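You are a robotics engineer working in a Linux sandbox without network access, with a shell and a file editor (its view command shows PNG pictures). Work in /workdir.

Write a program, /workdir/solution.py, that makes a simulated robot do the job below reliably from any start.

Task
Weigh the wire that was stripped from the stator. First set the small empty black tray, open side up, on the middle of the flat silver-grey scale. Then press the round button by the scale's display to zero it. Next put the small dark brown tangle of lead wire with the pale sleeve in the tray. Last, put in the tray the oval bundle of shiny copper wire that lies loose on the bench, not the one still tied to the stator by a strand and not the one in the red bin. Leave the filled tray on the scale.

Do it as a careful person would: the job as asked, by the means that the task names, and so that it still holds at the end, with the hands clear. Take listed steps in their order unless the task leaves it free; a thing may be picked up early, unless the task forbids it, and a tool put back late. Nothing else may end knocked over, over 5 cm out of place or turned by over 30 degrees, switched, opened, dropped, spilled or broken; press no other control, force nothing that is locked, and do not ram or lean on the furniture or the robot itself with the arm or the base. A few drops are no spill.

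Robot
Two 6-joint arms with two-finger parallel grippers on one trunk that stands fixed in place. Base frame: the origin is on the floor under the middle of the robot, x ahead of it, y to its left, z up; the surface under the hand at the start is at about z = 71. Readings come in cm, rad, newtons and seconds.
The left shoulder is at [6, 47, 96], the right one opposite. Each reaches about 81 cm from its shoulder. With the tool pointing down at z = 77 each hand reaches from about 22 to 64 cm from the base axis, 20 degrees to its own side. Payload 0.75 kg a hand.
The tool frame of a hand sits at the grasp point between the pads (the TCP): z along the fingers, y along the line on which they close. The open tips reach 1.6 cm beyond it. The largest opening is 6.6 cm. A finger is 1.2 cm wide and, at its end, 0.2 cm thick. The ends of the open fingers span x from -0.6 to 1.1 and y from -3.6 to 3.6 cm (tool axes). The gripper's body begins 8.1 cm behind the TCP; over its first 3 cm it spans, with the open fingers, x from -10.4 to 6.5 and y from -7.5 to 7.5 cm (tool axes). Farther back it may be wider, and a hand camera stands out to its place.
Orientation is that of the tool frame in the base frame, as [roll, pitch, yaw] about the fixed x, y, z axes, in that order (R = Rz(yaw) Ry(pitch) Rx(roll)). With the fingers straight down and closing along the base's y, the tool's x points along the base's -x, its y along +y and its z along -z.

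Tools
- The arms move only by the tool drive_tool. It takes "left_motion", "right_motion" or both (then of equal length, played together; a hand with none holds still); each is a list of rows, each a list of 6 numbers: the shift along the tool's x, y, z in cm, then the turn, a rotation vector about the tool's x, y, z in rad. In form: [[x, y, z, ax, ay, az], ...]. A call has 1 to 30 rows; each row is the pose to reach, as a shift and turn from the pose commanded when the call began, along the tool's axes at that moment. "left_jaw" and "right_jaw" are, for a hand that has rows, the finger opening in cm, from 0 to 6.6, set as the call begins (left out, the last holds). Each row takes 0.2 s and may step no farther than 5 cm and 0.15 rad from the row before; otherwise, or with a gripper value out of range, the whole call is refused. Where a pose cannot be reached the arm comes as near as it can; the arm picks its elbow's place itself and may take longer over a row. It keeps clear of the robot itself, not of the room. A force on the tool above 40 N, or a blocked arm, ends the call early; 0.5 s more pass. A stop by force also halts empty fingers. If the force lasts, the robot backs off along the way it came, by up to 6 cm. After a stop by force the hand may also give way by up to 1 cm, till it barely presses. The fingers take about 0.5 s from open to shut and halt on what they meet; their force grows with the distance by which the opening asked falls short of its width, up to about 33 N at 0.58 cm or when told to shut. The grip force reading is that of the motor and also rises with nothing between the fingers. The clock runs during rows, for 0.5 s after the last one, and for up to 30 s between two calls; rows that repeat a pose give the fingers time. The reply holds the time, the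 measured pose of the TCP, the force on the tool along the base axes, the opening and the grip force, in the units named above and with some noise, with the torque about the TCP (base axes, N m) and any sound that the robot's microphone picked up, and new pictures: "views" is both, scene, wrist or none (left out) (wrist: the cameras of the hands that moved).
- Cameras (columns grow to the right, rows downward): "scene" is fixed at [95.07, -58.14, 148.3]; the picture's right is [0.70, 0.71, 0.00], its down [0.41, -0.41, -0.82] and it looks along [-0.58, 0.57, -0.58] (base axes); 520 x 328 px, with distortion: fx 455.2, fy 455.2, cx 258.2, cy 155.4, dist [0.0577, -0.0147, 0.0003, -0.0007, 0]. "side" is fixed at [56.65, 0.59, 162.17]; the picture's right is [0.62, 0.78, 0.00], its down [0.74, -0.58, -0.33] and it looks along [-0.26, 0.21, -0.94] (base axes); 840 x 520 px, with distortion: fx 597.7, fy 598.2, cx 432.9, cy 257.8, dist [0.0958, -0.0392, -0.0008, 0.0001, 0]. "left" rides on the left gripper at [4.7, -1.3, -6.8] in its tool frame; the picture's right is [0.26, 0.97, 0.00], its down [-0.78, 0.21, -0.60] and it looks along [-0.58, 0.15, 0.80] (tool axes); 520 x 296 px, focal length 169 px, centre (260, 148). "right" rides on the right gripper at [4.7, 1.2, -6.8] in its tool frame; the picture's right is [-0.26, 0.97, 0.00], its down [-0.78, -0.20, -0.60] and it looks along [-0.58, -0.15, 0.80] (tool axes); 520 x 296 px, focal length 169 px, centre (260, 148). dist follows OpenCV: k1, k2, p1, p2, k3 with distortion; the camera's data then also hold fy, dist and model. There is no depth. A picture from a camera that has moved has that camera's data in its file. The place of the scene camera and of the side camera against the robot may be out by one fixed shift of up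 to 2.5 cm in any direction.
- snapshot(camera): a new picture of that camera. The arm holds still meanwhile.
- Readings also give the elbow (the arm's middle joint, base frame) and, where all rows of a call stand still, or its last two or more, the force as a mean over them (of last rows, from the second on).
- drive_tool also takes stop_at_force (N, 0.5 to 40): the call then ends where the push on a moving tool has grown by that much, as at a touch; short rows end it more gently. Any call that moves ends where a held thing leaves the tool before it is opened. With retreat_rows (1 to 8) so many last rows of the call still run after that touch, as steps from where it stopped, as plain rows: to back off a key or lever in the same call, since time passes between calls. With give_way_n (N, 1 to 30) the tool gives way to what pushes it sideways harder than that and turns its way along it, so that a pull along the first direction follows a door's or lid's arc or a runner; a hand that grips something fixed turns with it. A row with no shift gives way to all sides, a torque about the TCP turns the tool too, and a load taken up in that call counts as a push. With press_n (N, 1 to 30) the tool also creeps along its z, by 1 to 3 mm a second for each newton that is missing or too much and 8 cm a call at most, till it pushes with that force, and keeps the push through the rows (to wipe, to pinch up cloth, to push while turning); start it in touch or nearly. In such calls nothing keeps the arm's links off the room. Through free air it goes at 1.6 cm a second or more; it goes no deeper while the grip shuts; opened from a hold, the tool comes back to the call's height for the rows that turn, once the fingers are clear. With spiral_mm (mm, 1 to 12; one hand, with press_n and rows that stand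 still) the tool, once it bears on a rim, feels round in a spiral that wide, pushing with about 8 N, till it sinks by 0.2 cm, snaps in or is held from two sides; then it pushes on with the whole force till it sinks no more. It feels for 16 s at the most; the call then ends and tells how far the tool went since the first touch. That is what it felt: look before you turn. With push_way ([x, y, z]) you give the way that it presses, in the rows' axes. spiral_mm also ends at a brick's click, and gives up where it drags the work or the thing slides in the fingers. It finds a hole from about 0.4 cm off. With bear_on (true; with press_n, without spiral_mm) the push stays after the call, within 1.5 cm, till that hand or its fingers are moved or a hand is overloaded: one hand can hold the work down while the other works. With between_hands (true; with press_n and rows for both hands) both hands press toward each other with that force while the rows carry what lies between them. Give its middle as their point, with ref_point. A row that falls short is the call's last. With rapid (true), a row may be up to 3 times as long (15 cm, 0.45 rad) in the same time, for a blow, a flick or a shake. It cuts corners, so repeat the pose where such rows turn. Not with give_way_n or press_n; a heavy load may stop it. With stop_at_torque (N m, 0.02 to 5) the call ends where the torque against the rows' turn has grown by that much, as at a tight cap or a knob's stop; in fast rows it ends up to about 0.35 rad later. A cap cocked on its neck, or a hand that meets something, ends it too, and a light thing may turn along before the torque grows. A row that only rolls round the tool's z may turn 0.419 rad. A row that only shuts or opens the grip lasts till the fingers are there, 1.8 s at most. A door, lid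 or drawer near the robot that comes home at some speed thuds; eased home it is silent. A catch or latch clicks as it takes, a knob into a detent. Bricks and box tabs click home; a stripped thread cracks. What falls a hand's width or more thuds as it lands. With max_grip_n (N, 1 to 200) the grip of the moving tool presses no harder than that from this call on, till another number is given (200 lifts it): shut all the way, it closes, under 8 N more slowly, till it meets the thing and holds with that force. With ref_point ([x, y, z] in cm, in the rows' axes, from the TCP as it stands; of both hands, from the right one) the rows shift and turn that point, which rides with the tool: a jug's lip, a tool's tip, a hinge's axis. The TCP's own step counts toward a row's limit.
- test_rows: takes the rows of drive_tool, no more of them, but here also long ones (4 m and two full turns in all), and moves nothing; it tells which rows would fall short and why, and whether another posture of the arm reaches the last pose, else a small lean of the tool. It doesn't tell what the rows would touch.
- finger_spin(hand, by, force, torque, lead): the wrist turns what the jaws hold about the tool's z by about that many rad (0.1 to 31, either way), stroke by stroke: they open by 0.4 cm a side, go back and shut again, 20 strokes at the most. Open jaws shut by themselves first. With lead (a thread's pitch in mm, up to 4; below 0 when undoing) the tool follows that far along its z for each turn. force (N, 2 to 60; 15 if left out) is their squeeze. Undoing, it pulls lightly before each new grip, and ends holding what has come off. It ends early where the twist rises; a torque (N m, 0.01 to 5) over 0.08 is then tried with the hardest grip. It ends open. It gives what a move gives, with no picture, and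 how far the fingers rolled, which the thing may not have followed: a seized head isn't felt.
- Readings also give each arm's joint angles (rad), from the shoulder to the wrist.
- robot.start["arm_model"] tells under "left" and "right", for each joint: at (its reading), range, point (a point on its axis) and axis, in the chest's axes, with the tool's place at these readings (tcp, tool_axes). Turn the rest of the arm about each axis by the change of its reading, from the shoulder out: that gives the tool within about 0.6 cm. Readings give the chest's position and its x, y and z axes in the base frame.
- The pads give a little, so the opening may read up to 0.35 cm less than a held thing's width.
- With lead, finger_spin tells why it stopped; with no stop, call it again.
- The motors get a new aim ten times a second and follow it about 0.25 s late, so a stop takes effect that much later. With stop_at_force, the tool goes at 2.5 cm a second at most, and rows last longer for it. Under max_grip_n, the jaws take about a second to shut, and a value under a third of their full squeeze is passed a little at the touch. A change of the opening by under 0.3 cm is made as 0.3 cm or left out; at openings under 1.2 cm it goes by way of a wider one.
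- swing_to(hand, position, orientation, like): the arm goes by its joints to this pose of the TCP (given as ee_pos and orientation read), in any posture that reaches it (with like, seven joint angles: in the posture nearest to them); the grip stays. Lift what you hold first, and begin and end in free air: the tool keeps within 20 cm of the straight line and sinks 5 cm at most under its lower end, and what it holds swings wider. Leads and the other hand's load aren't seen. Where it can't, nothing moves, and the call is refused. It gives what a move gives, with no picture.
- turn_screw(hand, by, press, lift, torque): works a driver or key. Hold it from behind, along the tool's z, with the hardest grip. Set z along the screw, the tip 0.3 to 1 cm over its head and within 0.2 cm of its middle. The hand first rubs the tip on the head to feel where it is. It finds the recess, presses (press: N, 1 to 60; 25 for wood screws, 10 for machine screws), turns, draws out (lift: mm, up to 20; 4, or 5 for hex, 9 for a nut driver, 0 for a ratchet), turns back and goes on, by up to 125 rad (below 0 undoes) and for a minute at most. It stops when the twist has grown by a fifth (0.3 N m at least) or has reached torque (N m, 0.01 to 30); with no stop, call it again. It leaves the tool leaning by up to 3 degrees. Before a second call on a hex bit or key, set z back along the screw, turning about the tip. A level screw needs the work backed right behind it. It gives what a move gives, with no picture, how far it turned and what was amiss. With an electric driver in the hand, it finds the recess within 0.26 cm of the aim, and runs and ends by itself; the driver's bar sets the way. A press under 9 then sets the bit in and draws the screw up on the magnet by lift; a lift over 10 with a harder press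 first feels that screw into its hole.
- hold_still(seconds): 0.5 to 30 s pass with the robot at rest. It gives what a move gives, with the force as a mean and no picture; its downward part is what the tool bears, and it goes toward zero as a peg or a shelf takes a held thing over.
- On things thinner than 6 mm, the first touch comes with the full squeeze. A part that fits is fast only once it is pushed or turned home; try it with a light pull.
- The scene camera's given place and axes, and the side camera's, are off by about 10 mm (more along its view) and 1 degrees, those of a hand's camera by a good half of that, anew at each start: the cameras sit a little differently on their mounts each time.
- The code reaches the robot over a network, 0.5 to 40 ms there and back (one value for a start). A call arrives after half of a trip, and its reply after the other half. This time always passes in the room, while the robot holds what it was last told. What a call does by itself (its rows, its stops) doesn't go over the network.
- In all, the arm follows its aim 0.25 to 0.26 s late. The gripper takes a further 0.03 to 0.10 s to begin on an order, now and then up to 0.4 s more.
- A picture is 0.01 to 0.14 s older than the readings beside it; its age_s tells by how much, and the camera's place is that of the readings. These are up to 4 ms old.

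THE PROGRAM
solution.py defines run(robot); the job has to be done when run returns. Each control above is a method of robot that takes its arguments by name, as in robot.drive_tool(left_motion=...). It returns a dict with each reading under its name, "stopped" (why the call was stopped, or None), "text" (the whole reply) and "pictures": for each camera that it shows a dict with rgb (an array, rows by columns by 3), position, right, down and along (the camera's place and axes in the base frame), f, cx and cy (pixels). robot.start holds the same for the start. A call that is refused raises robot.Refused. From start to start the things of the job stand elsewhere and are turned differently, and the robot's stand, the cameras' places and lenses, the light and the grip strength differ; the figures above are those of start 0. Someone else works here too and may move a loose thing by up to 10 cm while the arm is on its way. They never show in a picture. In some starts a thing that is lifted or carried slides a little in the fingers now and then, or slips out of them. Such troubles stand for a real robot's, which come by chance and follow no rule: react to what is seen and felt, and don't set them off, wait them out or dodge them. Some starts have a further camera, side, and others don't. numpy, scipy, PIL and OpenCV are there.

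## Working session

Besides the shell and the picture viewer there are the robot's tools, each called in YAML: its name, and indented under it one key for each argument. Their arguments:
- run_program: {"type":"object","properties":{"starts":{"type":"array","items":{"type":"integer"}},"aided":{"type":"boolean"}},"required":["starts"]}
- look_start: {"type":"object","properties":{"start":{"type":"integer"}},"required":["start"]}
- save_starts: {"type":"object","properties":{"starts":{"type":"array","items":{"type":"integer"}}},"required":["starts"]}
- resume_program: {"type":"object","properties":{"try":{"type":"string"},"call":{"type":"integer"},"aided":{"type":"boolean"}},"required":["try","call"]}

Start 0 reads:
time_s: 0.0
left_ee_pos: [36.28, 28.03, 104.94]
left_orientation: [3.134, -0.009, 3.14]
left_force: [0.1, 0.4, -0.2]
left_torque: [-0.04, -0.03, 0.01]
left_finger_gap: 6.6
left_grasp_force: 0.0
left_joint angles: [0.56, 0.0, 0.0, 1.607, -0.002, 1.546, 0.559]
left_elbow: [11.09, 43.8, 126.0]
right_ee_pos: [28.76, -3.42, 103.88]
right_orientation: [-3.127, -0.007, -3.142]
right_force: [-0.4, 0.8, 0.5]
right_torque: [0.04, -0.02, 0.07]
right_finger_gap: 6.6
right_grasp_force: 0.0
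right_joint angles: [1.089, 0.51, 0.0, 0.908, 0.0, 1.74, 1.087]
right_elbow: [15.21, -29.4, 119.3]
chest position: [-0.0, -0.0, 96.0]
chest axes: [[1.0, -0.0002, 0.0], [0.0002, 1.0, 0.0], [0.0, 0.0, 1.0]]
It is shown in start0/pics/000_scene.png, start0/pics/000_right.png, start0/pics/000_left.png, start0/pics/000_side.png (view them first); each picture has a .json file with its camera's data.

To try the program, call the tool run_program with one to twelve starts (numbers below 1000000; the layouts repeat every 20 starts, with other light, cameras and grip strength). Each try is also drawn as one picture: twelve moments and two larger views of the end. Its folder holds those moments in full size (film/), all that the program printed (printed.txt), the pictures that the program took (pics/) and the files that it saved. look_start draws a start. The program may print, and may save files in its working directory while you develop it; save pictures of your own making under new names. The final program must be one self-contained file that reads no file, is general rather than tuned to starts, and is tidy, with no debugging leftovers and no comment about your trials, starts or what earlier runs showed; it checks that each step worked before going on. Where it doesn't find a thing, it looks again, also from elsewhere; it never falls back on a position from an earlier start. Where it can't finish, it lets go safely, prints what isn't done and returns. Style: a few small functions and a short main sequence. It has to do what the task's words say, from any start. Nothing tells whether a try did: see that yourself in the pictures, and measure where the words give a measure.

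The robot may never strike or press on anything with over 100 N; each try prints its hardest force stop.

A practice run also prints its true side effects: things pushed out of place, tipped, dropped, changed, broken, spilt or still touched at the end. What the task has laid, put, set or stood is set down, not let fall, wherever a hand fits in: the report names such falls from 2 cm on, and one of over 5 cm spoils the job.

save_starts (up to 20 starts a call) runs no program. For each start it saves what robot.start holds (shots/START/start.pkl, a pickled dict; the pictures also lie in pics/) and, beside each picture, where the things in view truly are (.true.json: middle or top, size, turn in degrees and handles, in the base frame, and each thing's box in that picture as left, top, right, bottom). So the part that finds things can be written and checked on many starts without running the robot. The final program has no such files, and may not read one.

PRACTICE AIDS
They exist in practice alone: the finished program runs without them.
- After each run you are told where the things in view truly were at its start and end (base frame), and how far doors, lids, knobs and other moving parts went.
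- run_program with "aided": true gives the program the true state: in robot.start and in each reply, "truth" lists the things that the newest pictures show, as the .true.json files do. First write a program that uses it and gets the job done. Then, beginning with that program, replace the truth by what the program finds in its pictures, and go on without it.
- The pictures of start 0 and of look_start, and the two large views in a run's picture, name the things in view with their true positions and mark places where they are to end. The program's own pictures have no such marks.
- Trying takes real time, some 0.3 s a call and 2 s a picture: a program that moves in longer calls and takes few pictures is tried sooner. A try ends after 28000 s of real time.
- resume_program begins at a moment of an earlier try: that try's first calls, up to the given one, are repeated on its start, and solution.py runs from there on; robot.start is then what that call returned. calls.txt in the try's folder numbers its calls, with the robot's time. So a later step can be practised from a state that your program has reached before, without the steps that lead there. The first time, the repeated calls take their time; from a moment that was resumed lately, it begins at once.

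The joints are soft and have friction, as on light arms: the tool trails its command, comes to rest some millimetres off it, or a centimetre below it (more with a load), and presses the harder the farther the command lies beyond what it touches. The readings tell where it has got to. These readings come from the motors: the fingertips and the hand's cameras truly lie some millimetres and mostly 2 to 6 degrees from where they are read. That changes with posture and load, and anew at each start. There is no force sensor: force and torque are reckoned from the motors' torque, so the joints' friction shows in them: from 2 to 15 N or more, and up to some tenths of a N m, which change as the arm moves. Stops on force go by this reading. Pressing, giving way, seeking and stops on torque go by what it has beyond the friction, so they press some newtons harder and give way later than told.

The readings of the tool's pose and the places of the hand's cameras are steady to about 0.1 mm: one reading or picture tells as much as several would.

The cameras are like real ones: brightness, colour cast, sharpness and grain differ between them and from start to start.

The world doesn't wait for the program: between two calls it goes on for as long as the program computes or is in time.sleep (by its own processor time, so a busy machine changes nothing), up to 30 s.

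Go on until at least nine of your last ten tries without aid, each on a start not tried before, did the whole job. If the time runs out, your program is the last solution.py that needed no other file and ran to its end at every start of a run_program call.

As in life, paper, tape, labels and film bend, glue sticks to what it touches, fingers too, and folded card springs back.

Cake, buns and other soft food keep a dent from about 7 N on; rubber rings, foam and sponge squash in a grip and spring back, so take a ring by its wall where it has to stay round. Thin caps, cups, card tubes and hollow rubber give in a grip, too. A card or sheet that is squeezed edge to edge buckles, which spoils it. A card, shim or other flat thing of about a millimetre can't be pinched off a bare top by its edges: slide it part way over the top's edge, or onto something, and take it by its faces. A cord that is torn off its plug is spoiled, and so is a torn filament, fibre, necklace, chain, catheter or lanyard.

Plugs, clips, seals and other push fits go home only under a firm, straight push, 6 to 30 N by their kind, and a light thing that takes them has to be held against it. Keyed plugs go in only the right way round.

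```bash
cd /workdir; ls -laR . | head -50; cat start0/pics/*.json; nproc; free -g; python3 -c "import cv2, numpy, scipy; print(cv2.__version__, numpy.__version__, scipy.__version__)"; pip list 2>/dev/null
```

```text
.:
total 16
drwxr-xr-x  4 agent agent 4096 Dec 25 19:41 .
drwxr-xr-x 22 root  root  4096 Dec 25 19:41 ..
drwxr-xr-x  2 agent agent 4096 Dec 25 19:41 pics
drwxr-xr-x  3 agent agent 4096 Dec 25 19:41 start0

./pics:
total 8
drwxr-xr-x 2 agent agent 4096 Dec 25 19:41 .
drwxr-xr-x 4 agent agent 4096 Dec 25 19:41 ..

./start0:
total 12
drwxr-xr-x 3 agent agent 4096 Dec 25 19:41 .
drwxr-xr-x 4 agent agent 4096 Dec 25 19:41 ..
drwxr-xr-x 2 agent agent 4096 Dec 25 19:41 pics

./start0/pics:
total 1436
drwxr-xr-x 2 agent agent   4096 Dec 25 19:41 .
drwxr-xr-x 3 agent agent   4096 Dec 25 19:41 ..
-rw-r--r-- 1 agent agent    194 Jan  1  1970 000_left.json
-rw-r--r-- 1 agent agent 257380 Jan  1  1970 000_left.png
-rw-r--r-- 1 agent agent    197 Jan  1  1970 000_right.json
-rw-r--r-- 1 agent agent 233139 Jan  1  1970 000_right.png
-rw-r--r-- 1 agent agent    271 Jan  1  1970 000_scene.json
-rw-r--r-- 1 agent agent 278941 Jan  1  1970 000_scene.png
-rw-r--r-- 1 agent agent    273 Jan  1  1970 000_side.json
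-rw-r--r-- 1 agent agent 670280 Jan  1  1970 000_side.png
{"position": [31.59, 26.8, 111.74], "right": [-0.2546, 0.967, 0.0098], "down": [0.7809, 0.1996, 0.5919], "along": [0.5704, 0.1584, -0.8059], "f": 169.0, "cx": 260.0, "cy": 148.0, "age_s": 0.117}{"position": [24.13, -2.12, 110.68], "right": [0.2557, 0.9667, -0.0144], "down": [0.7801, -0.1975, 0.5937], "along": [0.5712, -0.163, -0.8045], "f": 169.0, "cx": 260.0, "cy": 148.0, "age_s": 0.113}{"position": [95.07, -58.14, 148.3], "right": [0.703, 0.7112, 0.0], "down": [0.4116, -0.4069, -0.8155], "along": [-0.58, 0.5733, -0.5788], "f": 455.2, "cx": 258.2, "cy": 155.4, "fy": 455.2, "dist": [0.0577, -0.0147, 0.0003, -0.0007, 0], "model": "radial", "age_s": 0.126}{"position": [56.65, 0.59, 162.17], "right": [0.6197, 0.7848, 0.0], "down": [0.7404, -0.5846, -0.3318], "along": [-0.2604, 0.2056, -0.9433], "f": 597.7, "cx": 432.9, "cy": 257.8, "fy": 598.2, "dist": [0.0958, -0.0392, -0.0008, 0.0001, 0], "model": "radial", "age_s": 0.101}2
               total        used        free      shared  buff/cache   available
Mem:               3           0           3           0           0           3
Swap:              0           0           0
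4.12.0 2.3.5 1.16.1
```

View /workdir/start0/pics/000_scene.png

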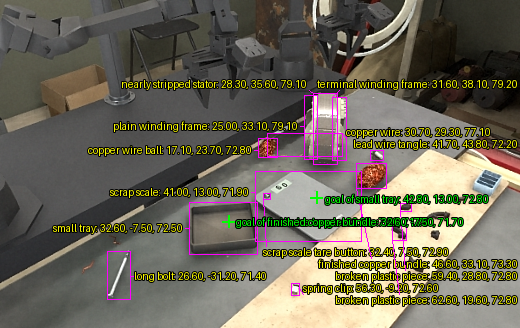

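View /workdir/start0/pics/000_side.png

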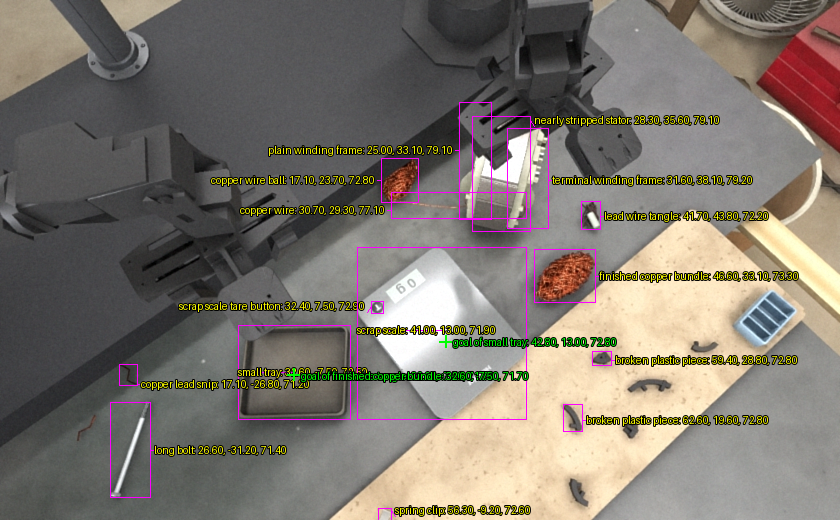

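View /workdir/start0/pics/000_left.png

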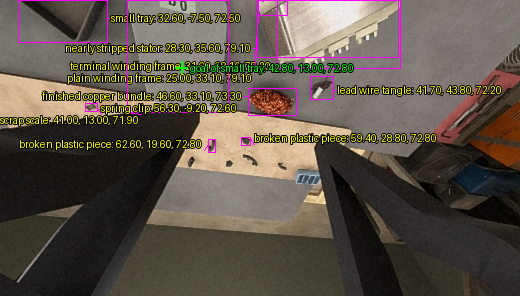

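View /workdir/start0/pics/000_right.png

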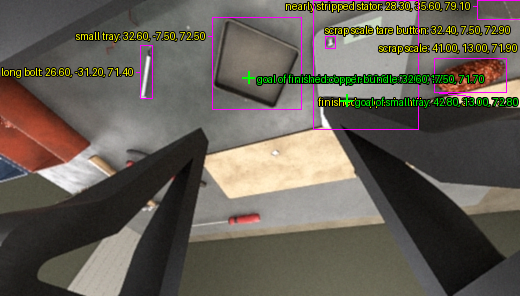

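save_starts:
  starts: [0,1,2,3,4,5,6,7,8,9,10,11,12,13,14,15,16,17,18,19]

```text
shots/0: start.pkl, pics/000_scene.true.json, pics/000_right.true.json, pics/000_left.true.json, pics/000_side.true.json
shots/1: start.pkl, pics/000_scene.true.json, pics/000_right.true.json, pics/000_left.true.json, pics/000_side.true.json
shots/2: start.pkl, pics/000_scene.true.json, pics/000_right.true.json, pics/000_left.true.json, pics/000_side.true.json
shots/3: start.pkl, pics/000_scene.true.json, pics/000_right.true.json, pics/000_left.true.json, pics/000_side.true.json
shots/4: start.pkl, pics/000_scene.true.json, pics/000_right.true.json, pics/000_left.true.json, pics/000_side.true.json
shots/5: start.pkl, pics/000_scene.true.json, pics/000_right.true.json, pics/000_left.true.json, pics/000_side.true.json
shots/6: start.pkl, pics/000_scene.true.json, pics/000_right.true.json, pics/000_left.true.json, pics/000_side.true.json
shots/7: start.pkl, pics/000_scene.true.json, pics/000_right.true.json, pics/000_left.true.json, pics/000_side.true.json
shots/8: start.pkl, pics/000_scene.true.json, pics/000_right.true.json, pics/000_left.true.json, pics/000_side.true.json
shots/9: start.pkl, pics/000_scene.true.json, pics/000_right.true.json, pics/000_left.true.json, pics/000_side.true.json
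shots/10: start.pkl, pics/000_scene.true.json, pics/000_right.true.json, pics/000_left.true.json, pics/000_side.true.json
shots/11: start.pkl, pics/000_scene.true.json, pics/000_right.true.json, pics/000_left.true.json, pics/000_side.true.json
shots/12: start.pkl, pics/000_scene.true.json, pics/000_right.true.json, pics/000_left.true.json, pics/000_side.true.json
shots/13: start.pkl, pics/000_scene.true.json, pics/000_right.true.json, pics/000_left.true.json, pics/000_side.true.json
shots/14: start.pkl, pics/000_scene.true.json, pics/000_right.true.json, pics/000_left.true.json, pics/000_side.true.json
shots/15: start.pkl, pics/000_scene.true.json, pics/000_right.true.json, pics/000_left.true.json, pics/000_side.true.json
shots/16: start.pkl, pics/000_scene.true.json, pics/000_right.true.json, pics/000_left.true.json, pics/000_side.true.json
shots/17: start.pkl, pics/000_scene.true.json, pics/000_right.true.json, pics/000_left.true.json, pics/000_side.true.json
shots/18: start.pkl, pics/000_scene.true.json, pics/000_right.true.json, pics/000_left.true.json, pics/000_side.true.json
shots/19: start.pkl, pics/000_scene.true.json, pics/000_right.true.json, pics/000_left.true.json, pics/000_side.true.json
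```

```bash
cd /workdir; ls shots/0 shots/0/pics; cat shots/0/pics/000_side.true.json; echo; python3 -c "
import pickle
s=pickle.load(open('shots/0/start.pkl','rb'))
for k,v in s.items():
    if k=='pictures':
        for c,p in v.items(): print(c,{a:(b.shape if a=='rgb' else b) for a,b in p.items()})
    else: print(k,repr(v))
"
```

```text
shots/0:
pics
start.pkl

shots/0/pics:
000_left.json
000_left.png
000_left.true.json
000_right.json
000_right.png
000_right.true.json
000_scene.json
000_scene.png
000_scene.true.json
000_side.json
000_side.png
000_side.true.json
{"time_s": 0.0, "things": [{"name": "small tray", "centre": [32.6, -7.5, 72.5], "size": [15.0, 13.0, 3.0], "yaw": -128.0, "tilt": 0, "foot_top_z": [71.0, 74.0], "box": [238, 325, 350, 419]}, {"name": "scrap scale pan", "top": [42.8, 13.0, 72.8], "size": [14.6, 14.0], "yaw": -90.0}, {"name": "scrap scale tare button", "centre": [32.4, 7.5, 72.9], "handles": [[32.4, 7.5, 73.1]], "moves": "slides", "axis": [0.0, 0.0, -1.0], "now": -0.0, "shut_open": [0.0, 0.2], "box": [371, 301, 383, 313]}, {"name": "lead wire tangle", "centre": [41.7, 43.8, 72.2], "size": [4.8, 2.4, 2.3], "yaw": -45.0, "tilt": 0, "foot_top_z": [71.0, 73.3], "box": [581, 201, 600, 229]}, {"name": "finished copper bundle", "centre": [46.6, 33.1, 73.3], "size": [10.1, 5.0, 4.6], "yaw": -91.0, "tilt": 0, "foot_top_z": [71.0, 75.6], "box": [534, 249, 595, 302]}, {"name": "terminal winding frame", "centre": [31.6, 38.1, 79.2], "size": [16.9, 3.0, 15.2], "yaw": -53.0, "tilt": 0, "foot_top_z": [71.6, 86.8], "box": [507, 128, 548, 228]}, {"name": "nearly stripped stator", "centre": [28.3, 35.6, 79.1], "size": [18.2, 5.2, 16.1], "yaw": -53.0, "tilt": 0, "foot_top_z": [71.0, 87.1], "box": [472, 116, 530, 231]}, {"name": "copper wire", "centre": [30.7, 29.3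, 77.1], "corners": [[36.1, 33.1, 78.4], [35.9, 33.4, 78.5], [19.5, 20.0, 72.7], [19.5, 20.0, 72.7]], "top_z": 81.1, "box": [391, 192, 526, 218]}, {"name": "plain winding frame", "centre": [25.0, 33.1, 79.1], "size": [16.9, 3.0, 14.9], "yaw": -53.0, "tilt": 0, "foot_top_z": [71.6, 86.5], "box": [459, 102, 491, 219]}, {"name": "scrap scale", "centre": [41.0, 13.0, 71.9], "size": [17.0, 22.0, 1.8], "yaw": -90.0, "tilt": 0, "foot_top_z": [71.0, 72.8], "box": [357, 247, 526, 419]}, {"name": "copper wire ball", "centre": [17.1, 23.7, 72.8], "size": [8.3, 4.3, 3.5], "yaw": -62.0, "tilt": 0, "foot_top_z": [71.0, 74.5], "box": [381, 158, 418, 202]}, {"name": "broken plastic piece", "centre": [59.4, 28.8, 72.8], "size": [2.5, 2.1, 1.1], "yaw": -80.0, "tilt": 0, "foot_top_z": [72.2, 73.3], "box": [592, 351, 611, 365]}, {"name": "spring clip", "centre": [56.3, -9.2, 72.6], "size": [2.0, 1.2, 0.9], "yaw": -60.0, "tilt": 0, "foot_top_z": [72.2, 73.1], "box": [378, 508, 391, 522]}, {"name": "copper lead snip", "centre": [17.1, -26.8, 71.2], "size": [4.3, 1.7, 0.6], "yaw": 0.0, "tilt": 0, "foot_top_z": [70.9, 71.5], "box": [119, 364, 137, 385]}, {"name": "broken plastic piece", "centre": [62.6, 19.6, 72.8], "size": [2.4, 3.6, 1.3], "yaw": 50.0, "tilt": 0, "foot_top_z": [72.2, 73.5], "box": [563, 404, 582, 431]}, {"name": "long bolt", "centre": [26.6, -31.2, 71.4], "size": [12.5, 1.1, 1.3], "yaw": 132.0, "tilt": 30, "foot_top_z": [70.5, 72.4], "box": [110, 402, 150, 497]}]}
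stopped None
text 'time_s: 0.0\nleft_ee_pos: [36.28, 28.03, 104.94]\nleft_orientation: [3.134, -0.009, 3.14]\nleft_force: [0.1, 0.4, -0.2]\nleft_torque: [-0.04, -0.03, 0.01]\nleft_finger_gap: 6.6\nleft_grasp_force: 0.0\nleft_joint angles: [0.56, 0.0, 0.0, 1.607, -0.002, 1.546, 0.559]\nleft_elbow: [11.09, 43.8, 126.0]\nright_ee_pos: [28.76, -3.42, 103.88]\nright_orientation: [-3.127, -0.007, -3.142]\nright_force: [-0.4, 0.8, 0.5]\nright_torque: [0.04, -0.02, 0.07]\nright_finger_gap: 6.6\nright_grasp_force: 0.0\nright_joint angles: [1.089, 0.51, 0.0, 0.908, 0.0, 1.74, 1.087]\nright_elbow: [15.21, -29.4, 119.3]\nchest position: [-0.0, -0.0, 96.0]\nchest axes: [[1.0, -0.0002, 0.0], [0.0002, 1.0, 0.0], [0.0, 0.0, 1.0]]'
time_s 0.0
left_ee_pos [36.28, 28.03, 104.94]
left_orientation [3.134, -0.009, 3.14]
left_force [0.1, 0.4, -0.2]
left_torque [-0.04, -0.03, 0.01]
left_finger_gap 6.6
left_grasp_force 0.0
left_joint angles [0.56, 0.0, 0.0, 1.607, -0.002, 1.546, 0.559]
left_elbow [11.09, 43.8, 126.0]
right_ee_pos [28.76, -3.42, 103.88]
right_orientation [-3.127, -0.007, -3.142]
right_force [-0.4, 0.8, 0.5]
right_torque [0.04, -0.02, 0.07]
right_finger_gap 6.6
right_grasp_force 0.0
right_joint angles [1.089, 0.51, 0.0, 0.908, 0.0, 1.74, 1.087]
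right_elbow [15.21, -29.4, 119.3]
chest position [-0.0, -0.0, 96.0]
chest axes [[1.0, -0.0002, 0.0], [0.0002, 1.0, 0.0], [0.0, 0.0, 1.0]]
scene {'position': array([ 95.07, -58.14, 148.3 ]), 'right': array([0.703 , 0.7112, 0.    ]), 'down': array([ 0.4116, -0.4069, -0.8155]), 'along': array([-0.58  ,  0.5733, -0.5788]), 'f': 455.2, 'cx': 258.2, 'cy': 155.4, 'fy': 455.2, 'dist': array([ 0.0577, -0.0147,  0.0003, -0.0007,  0.    ]), 'model': 'radial', 'age_s': 0.126, 'rgb': (328, 520, 3)}
right {'position': array([ 24.13,  -2.12, 110.68]), 'right': array([ 0.2557,  0.9667, -0.0144]), 'down': array([ 0.7801, -0.1975,  0.5937]), 'along': array([ 0.5712, -0.163 , -0.8045]), 'f': 169.0, 'cx': 260.0, 'cy': 148.0, 'age_s': 0.113, 'rgb': (296, 520, 3)}
left {'position': array([ 31.59,  26.8 , 111.74]), 'right': array([-0.2546,  0.967 ,  0.0098]), 'down': array([0.7809, 0.1996, 0.5919]), 'along': array([ 0.5704,  0.1584, -0.8059]), 'f': 169.0, 'cx': 260.0, 'cy': 148.0, 'age_s': 0.117, 'rgb': (296, 520, 3)}
side {'position': array([ 56.65,   0.59, 162.17]), 'right': array([0.6197, 0.7848, 0.    ]), 'down': array([ 0.7404, -0.5846, -0.3318]), 'along': array([-0.2604,  0.2056, -0.9433]), 'f': 597.7, 'cx': 432.9, 'cy': 257.8, 'fy': 598.2, 'dist': array([ 0.0958, -0.0392, -0.0008,  0.0001,  0.    ]), 'model': 'radial', 'age_s': 0.101, 'rgb': (520, 840, 3)}
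arm_model {'left': {'at': [0.56008, -0.00017, 0.0, 1.60727, -0.00105, 1.54584, 0.55868], 'range': [[-3.05433, 3.05433], [-1.81514, 1.22173], [0.0, 0.0], [0.03491, 3.10669], [-3.05433, 3.05433], [-1.8326, 2.19911], [-3.05433, 3.05433]], 'point': [[6.0, 47.0, -4.8], [6.0, 47.0, 0.0], [6.0, 47.0, 0.0], [11.04, 43.84, 30.0], [27.97, 33.22, 29.27], [36.44, 27.91, 28.91], [36.35, 27.98, 18.44]], 'axis': [[0.0, 0.0, -1.0], [0.5313, 0.8472, 0.0], [0.0, 0.0, 0.0], [0.5313, 0.8472, 0.0], [-0.8466, 0.531, 0.0363], [0.5313, 0.8472, 0.001], [0.0091, -0.0069, 0.9999]], 'slides': [False, False, False, False, False, False, False], 'tcp': [36.27, 28.05, 8.94], 'tool_axes': [[-1.0, 0.0007, 0.0083], [0.0008, 1.0, 0.0069], [-0.0083, 0.0069, -0.9999]]}, 'right': {'at': [1.08926, 0.50981, 0.0, 0.9074, 0.00035, 1.74027, 1.08734], 'range': [[-3.05433, 3.05433], [-1.81514, 1.22173], [0.0, 0.0], [0.03491, 3.10669], [-3.05433, 3.05433], [-1.8326, 2.19911], [-3.05433, 3.05433]], 'point': [[6.0, -47.0, -4.81], [6.0, -47.0, 0.0], [6.0, -47.0, 0.0], [15.19, -29.42, 23.28], [24.34, -11.9, 26.34], [28.92, -3.14, 27.87], [28.84, -3.29, 17.4]], 'axis': [[0.0, 0.0, 1.0], [-0.8863, 0.4632, 0.0], [0.0, 0.0, 0.0], [-0.8863, 0.4632, 0.0], [0.4577, 0.8758, 0.1531], [-0.8863, 0.4631, 0.0004], [-0.0076, -0.0137, -0.9999]], 'slides': [False, False, False, False, False, False, False], 'tcp': [28.77, -3.42, 7.9], 'tool_axes': [[-1.0, -0.001, 0.0068], [-0.0011, 0.9999, -0.0137], [-0.0068, -0.0137, -0.9999]]}}
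```

```bash
cd /workdir; mkdir -p dev; cat > dev/summ.py <<'E'
import pickle,json,glob,sys
for i in range(20):
    s=pickle.load(open(f'shots/{i}/start.pkl','rb'))
    T={}
    for f in glob.glob(f'shots/{i}/pics/*.true.json'):
        for t in json.load(open(f))['things']:
            T[t['name']]=t
    print('==',i,list(s['pictures']),s['left_ee_pos'],s['right_ee_pos'],s['chest position'],s['chest axes'][0])
    for c in ('scene','side'):
        if c in s['pictures']:
            p=s['pictures'][c]; print('   ',c,p['position'],p['along'],p['f'],p['rgb'].shape)
    for n in ['small tray','scrap scale','scrap scale pan','scrap scale tare button','lead wire tangle','finished copper bundle','copper wire ball','nearly stripped stator']:
        t=T.get(n)
        if t: print('   ',n,t.get('centre',t.get('top')),t.get('size'),t.get('yaw'),t.get('tilt'),t.get('foot_top_z'))
        else: print('   ',n,'MISSING')
    print('    others',[n for n in T if n not in ['small tray','scrap scale','scrap scale pan','scrap scale tare button','lead wire tangle','finished copper bundle','copper wire ball','nearly stripped stator','terminal winding frame','plain winding frame','copper wire']])
E
python3 dev/summ.py
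```

```text
== 0 ['scene', 'right', 'left', 'side'] [36.28, 28.03, 104.94] [28.76, -3.42, 103.88] [-0.0, -0.0, 96.0] [1.0, -0.0002, 0.0]
    scene [ 95.07 -58.14 148.3 ] [-0.58    0.5733 -0.5788] 455.2 (328, 520, 3)
    side [ 56.65   0.59 162.17] [-0.2604  0.2056 -0.9433] 597.7 (520, 840, 3)
    small tray [32.6, -7.5, 72.5] [15.0, 13.0, 3.0] -128.0 0 [71.0, 74.0]
    scrap scale [41.0, 13.0, 71.9] [17.0, 22.0, 1.8] -90.0 0 [71.0, 72.8]
    scrap scale pan [42.8, 13.0, 72.8] [14.6, 14.0] -90.0 None None
    scrap scale tare button [32.4, 7.5, 72.9] None None None None
    lead wire tangle [41.7, 43.8, 72.2] [4.8, 2.4, 2.3] -45.0 0 [71.0, 73.3]
    finished copper bundle [46.6, 33.1, 73.3] [10.1, 5.0, 4.6] -91.0 0 [71.0, 75.6]
    copper wire ball [17.1, 23.7, 72.8] [8.3, 4.3, 3.5] -62.0 0 [71.0, 74.5]
    nearly stripped stator [28.3, 35.6, 79.1] [18.2, 5.2, 16.1] -53.0 0 [71.0, 87.1]
    others ['broken plastic piece', 'spring clip', 'copper lead snip', 'long bolt']
== 1 ['scene', 'right', 'left', 'side'] [38.21, 29.62, 104.36] [35.08, -4.35, 99.3] [0.01, 0.0, 95.98] [1.0, -0.0002, 0.0]
    scene [ 98.05   3.06 141.54] [-0.6971  0.1772 -0.6947] 431.0 (328, 520, 3)
    side [ 74.73  38.07 198.22] [-0.3058 -0.1897 -0.933 ] 687.1 (520, 840, 3)
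    small tray [41.1, -13.6, 72.5] [15.0, 13.0, 3.0] 169.0 0 [71.0, 74.0]
    scrap scale [46.0, 8.0, 71.9] [17.0, 22.0, 1.8] -90.0 0 [71.0, 72.8]
    scrap scale pan [47.8, 8.0, 72.8] [14.6, 14.0] -90.0 None None
    scrap scale tare button [37.4, 2.5, 72.9] None None None None
    lead wire tangle [51.9, 50.2, 72.2] [4.8, 2.4, 2.3] -46.0 0 [71.0, 73.3]
    finished copper bundle [51.0, 24.1, 73.3] [10.1, 5.0, 4.6] -91.0 0 [71.0, 75.6]
    copper wire ball [22.1, 18.7, 72.8] [8.3, 4.3, 3.5] -62.0 0 [71.0, 74.5]
    nearly stripped stator [33.3, 30.6, 79.1] [18.2, 5.2, 16.1] -53.0 0 [71.0, 87.1]
    others ['spring clip', 'broken plastic piece', 'copper lead snip', 'long bolt', 'plywood board']
== 2 ['scene', 'right', 'left', 'side'] [37.29, 25.67, 101.22] [39.49, -13.57, 96.18] [-0.01, 0.0, 96.01] [1.0, 0.0, 0.0]
    scene [ 64.12  66.45 136.7 ] [-0.4033 -0.6262 -0.6672] 345.0 (328, 520, 3)
    side [  7.85   8.03 169.82] [ 0.2483 -0.0039 -0.9687] 687.1 (520, 840, 3)
    small tray [37.5, -20.6, 72.5] [15.0, 13.0, 3.0] -167.0 0 [71.0, 74.0]
    scrap scale [41.0, 3.0, 71.9] [17.0, 22.0, 1.8] -90.0 0 [71.0, 72.8]
    scrap scale pan [42.8, 3.0, 72.8] [14.6, 14.0] -90.0 None None
    scrap scale tare button [32.4, -2.5, 72.9] None None None None
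    lead wire tangle [44.9, 41.4, 72.2] [4.8, 2.4, 2.3] 34.0 0 [71.0, 73.3]
    finished copper bundle [42.6, 22.7, 73.3] [10.1, 5.0, 4.6] 100.0 0 [71.0, 75.6]
    copper wire ball [17.1, 13.7, 72.8] [8.3, 4.3, 3.5] -62.0 0 [71.0, 74.5]
    nearly stripped stator [28.3, 25.6, 79.1] [18.2, 5.2, 16.1] -53.0 0 [71.0, 87.1]
    others ['spring clip', 'broken plastic piece', 'plywood board', 'long bolt']
== 3 ['scene', 'right', 'left', 'side'] [43.74, 22.09, 94.61] [34.12, -9.39, 100.4] [-0.0, 0.01, 96.01] [1.0, -0.0002, 0.0]
    scene [ 90.89   2.84 146.14] [-0.6623  0.0901 -0.7438] 455.2 (328, 520, 3)
    side [ 47.29  43.04 197.77] [-0.1125 -0.3081 -0.9447] 638.4 (520, 840, 3)
    small tray [39.3, -20.4, 72.5] [15.0, 13.0, 3.0] -83.0 0 [71.0, 74.0]
    scrap scale [46.0, 8.0, 71.9] [17.0, 22.0, 1.8] -90.0 0 [71.0, 72.8]
    scrap scale pan [47.8, 8.0, 72.8] [14.6, 14.0] -90.0 None None
    scrap scale tare button [37.4, 2.5, 72.9] None None None None
    lead wire tangle [49.9, 38.0, 72.2] [4.8, 2.4, 2.3] 148.0 0 [71.0, 73.3]
    finished copper bundle [48.1, 26.5, 73.3] [10.1, 5.0, 4.6] -91.0 0 [71.0, 75.6]
    copper wire ball [22.1, 18.7, 72.8] [8.3, 4.3, 3.5] -62.0 0 [71.0, 74.5]
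    nearly stripped stator [33.3, 30.6, 79.1] [18.2, 5.2, 16.1] -53.0 0 [71.0, 87.1]
    others ['broken plastic piece', 'plywood board']
== 4 ['scene', 'right', 'left', 'side'] [38.32, 16.78, 98.64] [40.43, -10.42, 94.45] [-0.01, 0.0, 95.99] [1.0, -0.0002, 0.0]
    scene [132.93  -6.73 145.12] [-0.8366  0.1265 -0.5331] 455.2 (328, 520, 3)
    side [ 63.12   2.59 199.7 ] [-0.2376  0.0492 -0.9701] 687.1 (520, 840, 3)
    small tray [44.5, -17.4, 72.5] [15.0, 13.0, 3.0] -91.0 0 [71.0, 74.0]
    scrap scale [46.0, 3.0, 71.9] [17.0, 22.0, 1.8] -90.0 0 [71.0, 72.8]
    scrap scale pan [47.8, 3.0, 72.8] [14.6, 14.0] -90.0 None None
    scrap scale tare button [37.4, -2.5, 72.9] None None None None
    lead wire tangle [46.9, 35.7, 72.2] [4.8, 2.4, 2.3] 149.0 0 [71.0, 73.3]
    finished copper bundle [50.0, 21.5, 73.3] [10.1, 5.0, 4.6] 92.0 0 [71.0, 75.6]
    copper wire ball [22.1, 13.7, 72.8] [8.3, 4.3, 3.5] -62.0 0 [71.0, 74.5]
    nearly stripped stator [33.3, 25.6, 79.1] [18.2, 5.2, 16.1] -53.0 0 [71.0, 87.1]
    others ['spring clip', 'broken plastic piece', 'plywood board', 'copper lead snip']
== 5 ['scene', 'right', 'left', 'side'] [31.95, 15.31, 104.16] [39.05, -14.83, 95.15] [0.0, 0.0, 96.0] [1.0, -0.0002, 0.0]
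    scene [ 98.1  -16.45 137.77] [-0.689   0.2736 -0.6712] 431.3 (328, 520, 3)
    side [ 50.25  15.81 170.19] [-0.1592 -0.1188 -0.9801] 492.2 (520, 840, 3)
    small tray [44.3, -21.0, 72.5] [15.0, 13.0, 3.0] 19.0 0 [71.0, 74.0]
    scrap scale [46.0, 8.0, 71.9] [17.0, 22.0, 1.8] -90.0 0 [71.0, 72.8]
    scrap scale pan [47.8, 8.0, 72.8] [14.6, 14.0] -90.0 None None
    scrap scale tare button [37.4, 2.5, 72.9] None None None None
    lead wire tangle [51.3, 37.7, 72.2] [4.8, 2.4, 2.3] 74.0 0 [71.0, 73.3]
    finished copper bundle [49.2, 24.1, 73.3] [10.1, 5.0, 4.6] 96.0 0 [71.0, 75.6]
    copper wire ball [22.1, 18.7, 72.8] [8.3, 4.3, 3.5] -62.0 0 [71.0, 74.5]
    nearly stripped stator [33.3, 30.6, 79.1] [18.2, 5.2, 16.1] -53.0 0 [71.0, 87.1]
    others ['spring clip', 'long bolt', 'copper lead snip', 'plywood board']
== 6 ['scene', 'right', 'left', 'side'] [33.71, 34.43, 98.57] [28.42, -5.21, 101.23] [-0.0, 0.0, 96.02] [1.0, 0.0, 0.0]
    scene [ 89.09  57.83 176.82] [-0.4639 -0.3835 -0.7986] 455.2 (328, 520, 3)
    side [ 29.3   -3.3  203.02] [-0.0162  0.1438 -0.9895] 687.1 (520, 840, 3)
    small tray [37.6, -10.2, 72.5] [15.0, 13.0, 3.0] 109.0 0 [71.0, 74.0]
    scrap scale [41.0, 13.0, 71.9] [17.0, 22.0, 1.8] -90.0 0 [71.0, 72.8]
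    scrap scale pan [42.8, 13.0, 72.8] [14.6, 14.0] -90.0 None None
    scrap scale tare button [32.4, 7.5, 72.9] None None None None
    lead wire tangle [45.1, 43.3, 72.2] [4.8, 2.4, 2.3] 35.0 0 [71.0, 73.3]
    finished copper bundle [44.3, 28.6, 73.3] [10.1, 5.0, 4.6] 119.0 0 [71.0, 75.6]
    copper wire ball [17.1, 23.7, 72.8] [8.3, 4.3, 3.5] -62.0 0 [71.0, 74.5]
    nearly stripped stator [28.3, 35.6, 79.1] [18.2, 5.2, 16.1] -53.0 0 [71.0, 87.1]
    others ['broken plastic piece', 'long bolt', 'spring clip']
== 7 ['scene', 'right', 'left', 'side'] [38.46, 16.38, 98.58] [32.64, -13.6, 103.73] [0.0, -0.0, 95.99] [1.0, -0.0002, 0.0]
    scene [ 70.08  31.78 149.82] [-0.5061 -0.3027 -0.8076] 347.5 (328, 520, 3)
    side [ -0.87  -7.23 160.25] [ 0.3029  0.1325 -0.9438] 650.8 (520, 840, 3)
    small tray [31.1, -17.2, 72.5] [15.0, 13.0, 3.0] 82.0 0 [71.0, 74.0]
    scrap scale [41.0, 3.0, 71.9] [17.0, 22.0, 1.8] -90.0 0 [71.0, 72.8]
    scrap scale pan [42.8, 3.0, 72.8] [14.6, 14.0] -90.0 None None
    scrap scale tare button [32.4, -2.5, 72.9] None None None None
    lead wire tangle [45.6, 33.5, 72.2] [4.8, 2.4, 2.3] 126.0 0 [71.0, 73.3]
    finished copper bundle [46.0, 20.0, 73.3] [10.1, 5.0, 4.6] 0.0 0 [71.0, 75.6]
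    copper wire ball [17.1, 13.7, 72.8] [8.3, 4.3, 3.5] -62.0 0 [71.0, 74.5]
    nearly stripped stator [28.3, 25.6, 79.1] [18.2, 5.2, 16.1] -53.0 0 [71.0, 87.1]
    others ['broken plastic piece', 'plywood board', 'spring clip']
== 8 ['scene', 'right', 'left', 'side'] [43.56, 28.03, 96.09] [28.06, -7.18, 103.31] [0.0, 0.02, 96.0] [1.0, 0.0, 0.0]
    scene [ 83.65  -2.29 149.98] [-0.597   0.1707 -0.7839] 453.6 (328, 520, 3)
    side [ 35.83  42.   165.82] [-0.0665 -0.3453 -0.9361] 465.8 (520, 840, 3)
    small tray [37.3, -14.2, 72.5] [15.0, 13.0, 3.0] -120.0 0 [71.0, 74.0]
    scrap scale [41.0, 8.0, 71.9] [17.0, 22.0, 1.8] -90.0 0 [71.0, 72.8]
    scrap scale pan [42.8, 8.0, 72.8] [14.6, 14.0] -90.0 None None
    scrap scale tare button [32.4, 2.5, 72.9] None None None None
    lead wire tangle [41.0, 44.3, 72.2] [4.8, 2.4, 2.3] 77.0 0 [71.0, 73.3]
    finished copper bundle [42.7, 27.4, 73.3] [10.1, 5.0, 4.6] -76.0 0 [71.0, 75.6]
    copper wire ball [17.1, 18.7, 72.8] [8.3, 4.3, 3.5] -62.0 0 [71.0, 74.5]
    nearly stripped stator [28.3, 30.6, 79.1] [18.2, 5.2, 16.1] -53.0 0 [71.0, 87.1]
    others ['broken plastic piece']
== 9 ['scene', 'right', 'left', 'side'] [38.83, 32.41, 97.09] [34.47, -8.09, 100.72] [0.01, 0.0, 96.01] [1.0, -0.0002, 0.0]
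    scene [ 90.66  55.2  181.18] [-0.4906 -0.3584 -0.7943] 455.2 (328, 520, 3)
    side [ 48.09  -8.54 166.56] [-0.2136  0.1876 -0.9587] 531.2 (520, 840, 3)
    small tray [35.8, -14.5, 72.5] [15.0, 13.0, 3.0] 156.0 0 [71.0, 74.0]
    scrap scale [46.0, 8.0, 71.9] [17.0, 22.0, 1.8] -90.0 0 [71.0, 72.8]
    scrap scale pan [47.8, 8.0, 72.8] [14.6, 14.0] -90.0 None None
    scrap scale tare button [37.4, 2.5, 72.9] None None None None
    lead wire tangle [43.2, 45.2, 72.2] [4.8, 2.4, 2.3] -42.0 0 [71.0, 73.3]
    finished copper bundle [51.0, 25.0, 73.3] [10.1, 5.0, 4.6] 0.0 0 [71.0, 75.6]
    copper wire ball [22.1, 18.7, 72.8] [8.3, 4.3, 3.5] -62.0 0 [71.0, 74.5]
    nearly stripped stator [33.3, 30.6, 79.1] [18.2, 5.2, 16.1] -53.0 0 [71.0, 87.1]
    others ['broken plastic piece', 'spring clip', 'copper lead snip', 'long bolt']
== 10 ['scene', 'right', 'left', 'side'] [41.58, 20.56, 96.73] [32.76, -13.4, 100.14] [0.0, 0.01, 96.0] [1.0, 0.0, 0.0]
    scene [ 90.77  -8.48 144.1 ] [-0.6727  0.1682 -0.7206] 455.2 (328, 520, 3)
    side [ 65.12  -1.75 201.85] [-0.2547  0.0774 -0.9639] 687.1 (520, 840, 3)
    small tray [38.0, -23.5, 72.5] [15.0, 13.0, 3.0] -120.0 0 [71.0, 74.0]
    scrap scale [41.0, -2.0, 71.9] [17.0, 22.0, 1.8] -90.0 0 [71.0, 72.8]
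    scrap scale pan [42.8, -2.0, 72.8] [14.6, 14.0] -90.0 None None
    scrap scale tare button [32.4, -7.5, 72.9] None None None None
    lead wire tangle [43.7, 35.8, 72.2] [4.8, 2.4, 2.3] -141.0 0 [71.0, 73.3]
    finished copper bundle [44.6, 17.1, 73.3] [10.1, 5.0, 4.6] -88.0 0 [71.0, 75.6]
    copper wire ball [17.1, 8.7, 72.8] [8.3, 4.3, 3.5] -62.0 0 [71.0, 74.5]
    nearly stripped stator [28.3, 20.6, 79.1] [18.2, 5.2, 16.1] -53.0 0 [71.0, 87.1]
    others ['broken plastic piece']
== 11 ['scene', 'right', 'left', 'side'] [46.65, 38.03, 102.89] [33.97, -9.89, 98.98] [-0.02, 0.02, 95.99] [1.0, -0.0002, 0.0]
    scene [115.67   5.46 168.44] [-0.7088  0.0583 -0.703 ] 455.2 (328, 520, 3)
    side [ 28.02  18.09 171.44] [-0.0047 -0.0952 -0.9955] 517.5 (520, 840, 3)
    small tray [41.5, -12.7, 72.5] [15.0, 13.0, 3.0] -79.0 0 [71.0, 74.0]
    scrap scale [41.0, 8.0, 71.9] [17.0, 22.0, 1.8] -90.0 0 [71.0, 72.8]
    scrap scale pan [42.8, 8.0, 72.8] [14.6, 14.0] -90.0 None None
    scrap scale tare button [32.4, 2.5, 72.9] None None None None
    lead wire tangle [46.1, 43.7, 72.2] [4.8, 2.4, 2.3] -147.0 0 [71.0, 73.3]
    finished copper bundle [44.7, 26.2, 73.3] [10.1, 5.0, 4.6] -64.0 0 [71.0, 75.6]
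    copper wire ball MISSING
    nearly stripped stator [28.3, 30.6, 79.1] [18.2, 5.2, 16.1] -53.0 0 [71.0, 87.1]
    others ['spring clip', 'broken plastic piece', 'connector housing', 'long bolt']
== 12 ['scene', 'right', 'left', 'side'] [37.86, 17.81, 96.46] [34.07, -9.71, 102.15] [-0.01, -0.0, 95.99] [1.0, -0.0002, 0.0]
    scene [ 98.15 -59.55 161.75] [-0.5199  0.5054 -0.6887] 455.2 (328, 520, 3)
    side [ 73.3   16.34 196.8 ] [-0.338  -0.1248 -0.9328] 687.1 (520, 840, 3)
    small tray [44.6, -17.7, 72.5] [15.0, 13.0, 3.0] -128.0 0 [71.0, 74.0]
    scrap scale [46.0, 3.0, 71.9] [17.0, 22.0, 1.8] -90.0 0 [71.0, 72.8]
    scrap scale pan [47.8, 3.0, 72.8] [14.6, 14.0] -90.0 None None
    scrap scale tare button [37.4, -2.5, 72.9] None None None None
    lead wire tangle [46.0, 31.4, 72.2] [4.8, 2.4, 2.3] -80.0 0 [71.0, 73.3]
    finished copper bundle [49.6, 20.1, 73.3] [10.1, 5.0, 4.6] 87.0 0 [71.0, 75.6]
    copper wire ball [22.1, 13.7, 72.8] [8.3, 4.3, 3.5] -62.0 0 [71.0, 74.5]
    nearly stripped stator [33.3, 25.6, 79.1] [18.2, 5.2, 16.1] -53.0 0 [71.0, 87.1]
    others ['broken plastic piece', 'plywood board', 'spring clip']
== 13 ['scene', 'right', 'left', 'side'] [46.87, 30.25, 94.83] [33.19, -12.28, 101.39] [-0.01, -0.01, 95.99] [1.0, -0.0002, 0.0]
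    scene [ 86.54  15.72 141.21] [-0.7124 -0.0765 -0.6976] 455.2 (328, 520, 3)
    side [  6.27   7.65 164.  ] [ 0.2986 -0.0063 -0.9544] 687.1 (520, 840, 3)
    small tray [36.8, -16.6, 72.5] [15.0, 13.0, 3.0] -87.0 0 [71.0, 74.0]
    scrap scale [41.0, 3.0, 71.9] [17.0, 22.0, 1.8] -90.0 0 [71.0, 72.8]
    scrap scale pan [42.8, 3.0, 72.8] [14.6, 14.0] -90.0 None None
    scrap scale tare button [32.4, -2.5, 72.9] None None None None
    lead wire tangle [41.9, 36.5, 72.2] [4.8, 2.4, 2.3] -172.0 0 [71.0, 73.3]
    finished copper bundle [45.0, 20.8, 73.3] [10.1, 5.0, 4.6] -69.0 0 [71.0, 75.6]
    copper wire ball MISSING
    nearly stripped stator [28.3, 25.6, 79.1] [18.2, 5.2, 16.1] -53.0 0 [71.0, 87.1]
    others ['broken plastic piece', 'connector housing']
== 14 ['scene', 'right', 'left', 'side'] [38.19, 22.69, 100.3] [34.61, -7.44, 100.75] [0.01, -0.02, 96.0] [1.0, -0.0002, 0.0]
    scene [ 83.45   0.32 153.84] [-0.573   0.1307 -0.8091] 446.2 (328, 520, 3)
    side [  2.21  -7.44 168.14] [ 0.275   0.1783 -0.9448] 687.1 (520, 840, 3)
    small tray [41.2, -19.2, 72.5] [15.0, 13.0, 3.0] 103.0 0 [71.0, 74.0]
    scrap scale [41.0, 8.0, 71.9] [17.0, 22.0, 1.8] -90.0 0 [71.0, 72.8]
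    scrap scale pan [42.8, 8.0, 72.8] [14.6, 14.0] -90.0 None None
    scrap scale tare button [32.4, 2.5, 72.9] None None None None
    lead wire tangle [45.2, 43.6, 72.2] [4.8, 2.4, 2.3] -170.0 0 [71.0, 73.3]
    finished copper bundle [43.3, 27.7, 73.3] [10.1, 5.0, 4.6] -89.0 0 [71.0, 75.6]
    copper wire ball [17.1, 18.7, 72.8] [8.3, 4.3, 3.5] -62.0 0 [71.0, 74.5]
    nearly stripped stator [28.3, 30.6, 79.1] [18.2, 5.2, 16.1] -53.0 0 [71.0, 87.1]
    others ['broken plastic piece', 'spring clip', 'plywood board']
== 15 ['scene', 'right', 'left', 'side'] [36.15, 21.03, 96.74] [33.97, -10.04, 101.2] [0.0, 0.01, 95.98] [1.0, 0.0, 0.0]
    scene [ 88.1   28.03 143.81] [-0.6419 -0.2183 -0.7351] 428.7 (328, 520, 3)
    side [ 48.87 -10.74 164.9 ] [-0.086   0.2092 -0.9741] 507.1 (520, 840, 3)
    small tray [36.7, -16.0, 72.5] [15.0, 13.0, 3.0] -101.0 0 [71.0, 74.0]
    scrap scale [46.0, 8.0, 71.9] [17.0, 22.0, 1.8] -90.0 0 [71.0, 72.8]
    scrap scale pan [47.8, 8.0, 72.8] [14.6, 14.0] -90.0 None None
    scrap scale tare button [37.4, 2.5, 72.9] None None None None
    lead wire tangle [50.3, 37.6, 72.2] [4.8, 2.4, 2.3] -92.0 0 [71.0, 73.3]
    finished copper bundle [51.0, 25.0, 73.3] [10.1, 5.0, 4.6] 0.0 0 [71.0, 75.6]
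    copper wire ball [22.1, 18.7, 72.8] [8.3, 4.3, 3.5] -62.0 0 [71.0, 74.5]
    nearly stripped stator [33.3, 30.6, 79.1] [18.2, 5.2, 16.1] -53.0 0 [71.0, 87.1]
    others ['broken plastic piece', 'copper lead snip', 'spring clip', 'long bolt']
== 16 ['scene', 'right', 'left', 'side'] [36.9, 19.64, 97.33] [31.77, -15.61, 103.49] [-0.0, 0.01, 95.99] [1.0, -0.0002, 0.0]
    scene [ 84.57  16.77 139.91] [-0.6795 -0.1782 -0.7118] 431.7 (328, 520, 3)
    side [  7.55 -12.57 161.78] [ 0.2057  0.1327 -0.9696] 616.4 (520, 840, 3)
    small tray [31.7, -19.2, 72.5] [15.0, 13.0, 3.0] 112.0 0 [71.0, 74.0]
    scrap scale [41.0, 3.0, 71.9] [17.0, 22.0, 1.8] -90.0 0 [71.0, 72.8]
    scrap scale pan [42.8, 3.0, 72.8] [14.6, 14.0] -90.0 None None
    scrap scale tare button [32.4, -2.5, 72.9] None None None None
    lead wire tangle [45.4, 27.5, 72.2] [4.8, 2.4, 2.3] 103.0 0 [71.0, 73.3]
    finished copper bundle [46.0, 20.0, 73.3] [10.1, 5.0, 4.6] 0.0 0 [71.0, 75.6]
    copper wire ball [17.1, 13.7, 72.8] [8.3, 4.3, 3.5] -62.0 0 [71.0, 74.5]
    nearly stripped stator [28.3, 25.6, 79.1] [18.2, 5.2, 16.1] -53.0 0 [71.0, 87.1]
    others ['broken plastic piece', 'spring clip', 'plywood board']
== 17 ['scene', 'right', 'left', 'side'] [32.5, 14.08, 104.3] [40.17, -19.44, 96.03] [0.0, -0.0, 96.02] [1.0, -0.0002, 0.0]
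    scene [ 65.82  43.3  150.86] [-0.4221 -0.4306 -0.7978] 346.7 (328, 520, 3)
    side [ 18.39  24.88 203.91] [ 0.1193 -0.2054 -0.9714] 687.1 (520, 840, 3)
    small tray [37.9, -23.6, 72.5] [15.0, 13.0, 3.0] -110.0 0 [71.0, 74.0]
    scrap scale [41.0, 3.0, 71.9] [17.0, 22.0, 1.8] -90.0 0 [71.0, 72.8]
    scrap scale pan [42.8, 3.0, 72.8] [14.6, 14.0] -90.0 None None
    scrap scale tare button [32.4, -2.5, 72.9] None None None None
    lead wire tangle [43.6, 34.9, 72.2] [4.8, 2.4, 2.3] -67.0 0 [71.0, 73.3]
    finished copper bundle [46.0, 20.0, 73.3] [10.1, 5.0, 4.6] 0.0 0 [71.0, 75.6]
    copper wire ball [17.1, 13.7, 72.8] [8.3, 4.3, 3.5] -62.0 0 [71.0, 74.5]
    nearly stripped stator [28.3, 25.6, 79.1] [18.2, 5.2, 16.1] -53.0 0 [71.0, 87.1]
    others ['spring clip', 'long bolt', 'plywood board', 'copper lead snip', 'broken plastic piece']
== 18 ['scene', 'right', 'left', 'side'] [36.82, 19.65, 95.35] [37.73, -18.08, 99.57] [-0.0, 0.01, 96.01] [1.0, -0.0002, 0.0]
    scene [ 90.67  25.62 129.17] [-0.7398 -0.3227 -0.5904] 421.6 (328, 520, 3)
    side [ 29.68 -11.23 166.28] [-0.0344  0.1733 -0.9843] 607.8 (520, 840, 3)
    small tray [35.2, -23.4, 72.5] [15.0, 13.0, 3.0] -104.0 0 [71.0, 74.0]
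    scrap scale [41.0, 3.0, 71.9] [17.0, 22.0, 1.8] -90.0 0 [71.0, 72.8]
    scrap scale pan [42.8, 3.0, 72.8] [14.6, 14.0] -90.0 None None
    scrap scale tare button [32.4, -2.5, 72.9] None None None None
    lead wire tangle [45.2, 27.5, 72.2] [4.8, 2.4, 2.3] 134.0 0 [71.0, 73.3]
    finished copper bundle [46.0, 20.0, 73.3] [10.1, 5.0, 4.6] 0.0 0 [71.0, 75.6]
    copper wire ball [17.1, 13.7, 72.8] [8.3, 4.3, 3.5] -62.0 0 [71.0, 74.5]
    nearly stripped stator [28.3, 25.6, 79.1] [18.2, 5.2, 16.1] -53.0 0 [71.0, 87.1]
    others ['broken plastic piece', 'spring clip', 'long bolt']
== 19 ['scene', 'right', 'left', 'side'] [37.47, 18.57, 101.76] [33.75, -10.73, 104.45] [0.01, -0.01, 96.0] [1.0, -0.0002, 0.0]
    scene [111.79  -9.91 169.34] [-0.6775  0.157  -0.7185] 455.2 (328, 520, 3)
    side [  1.75 -12.24 164.77] [ 0.2249  0.1715 -0.9592] 567.2 (520, 840, 3)
    small tray [30.6, -21.8, 72.5] [15.0, 13.0, 3.0] -164.0 0 [71.0, 74.0]
    scrap scale [41.0, 3.0, 71.9] [17.0, 22.0, 1.8] -90.0 0 [71.0, 72.8]
    scrap scale pan [42.8, 3.0, 72.8] [14.6, 14.0] -90.0 None None
    scrap scale tare button [32.4, -2.5, 72.9] None None None None
    lead wire tangle [40.8, 41.1, 72.2] [4.8, 2.4, 2.3] -88.0 0 [71.0, 73.3]
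    finished copper bundle [45.2, 19.7, 73.3] [10.1, 5.0, 4.6] -71.0 0 [71.0, 75.6]
    copper wire ball [17.1, 13.7, 72.8] [8.3, 4.3, 3.5] -62.0 0 [71.0, 74.5]
    nearly stripped stator [28.3, 25.6, 79.1] [18.2, 5.2, 16.1] -53.0 0 [71.0, 87.1]
    others ['broken plastic piece', 'spring clip', 'plywood board']
```

```bash
cd /workdir; cat > dev/mont.py <<'E'
import pickle,numpy as np,cv2
for g in range(4):
    ims=[]
    for i in range(g*5,g*5+5):
        s=pickle.load(open(f'shots/{i}/start.pkl','rb'))
        row=[]
        for c in ('scene','left','right'):
            im=s['pictures'][c]['rgb']
            o=np.zeros((330,520,3),np.uint8); h,w=im.shape[:2]; o[:min(h,330),:min(w,520)]=im[:330,:520]
            cv2.putText(o,f'{i} {c}',(5,20),0,0.6,(255,255,0),2)
            row.append(o)
        ims.append(np.hstack(row))
    cv2.imwrite(f'dev/m{g}.png',np.vstack(ims)[:,:,::-1])
E
python3 dev/mont.py
```

```text
(no output)
```

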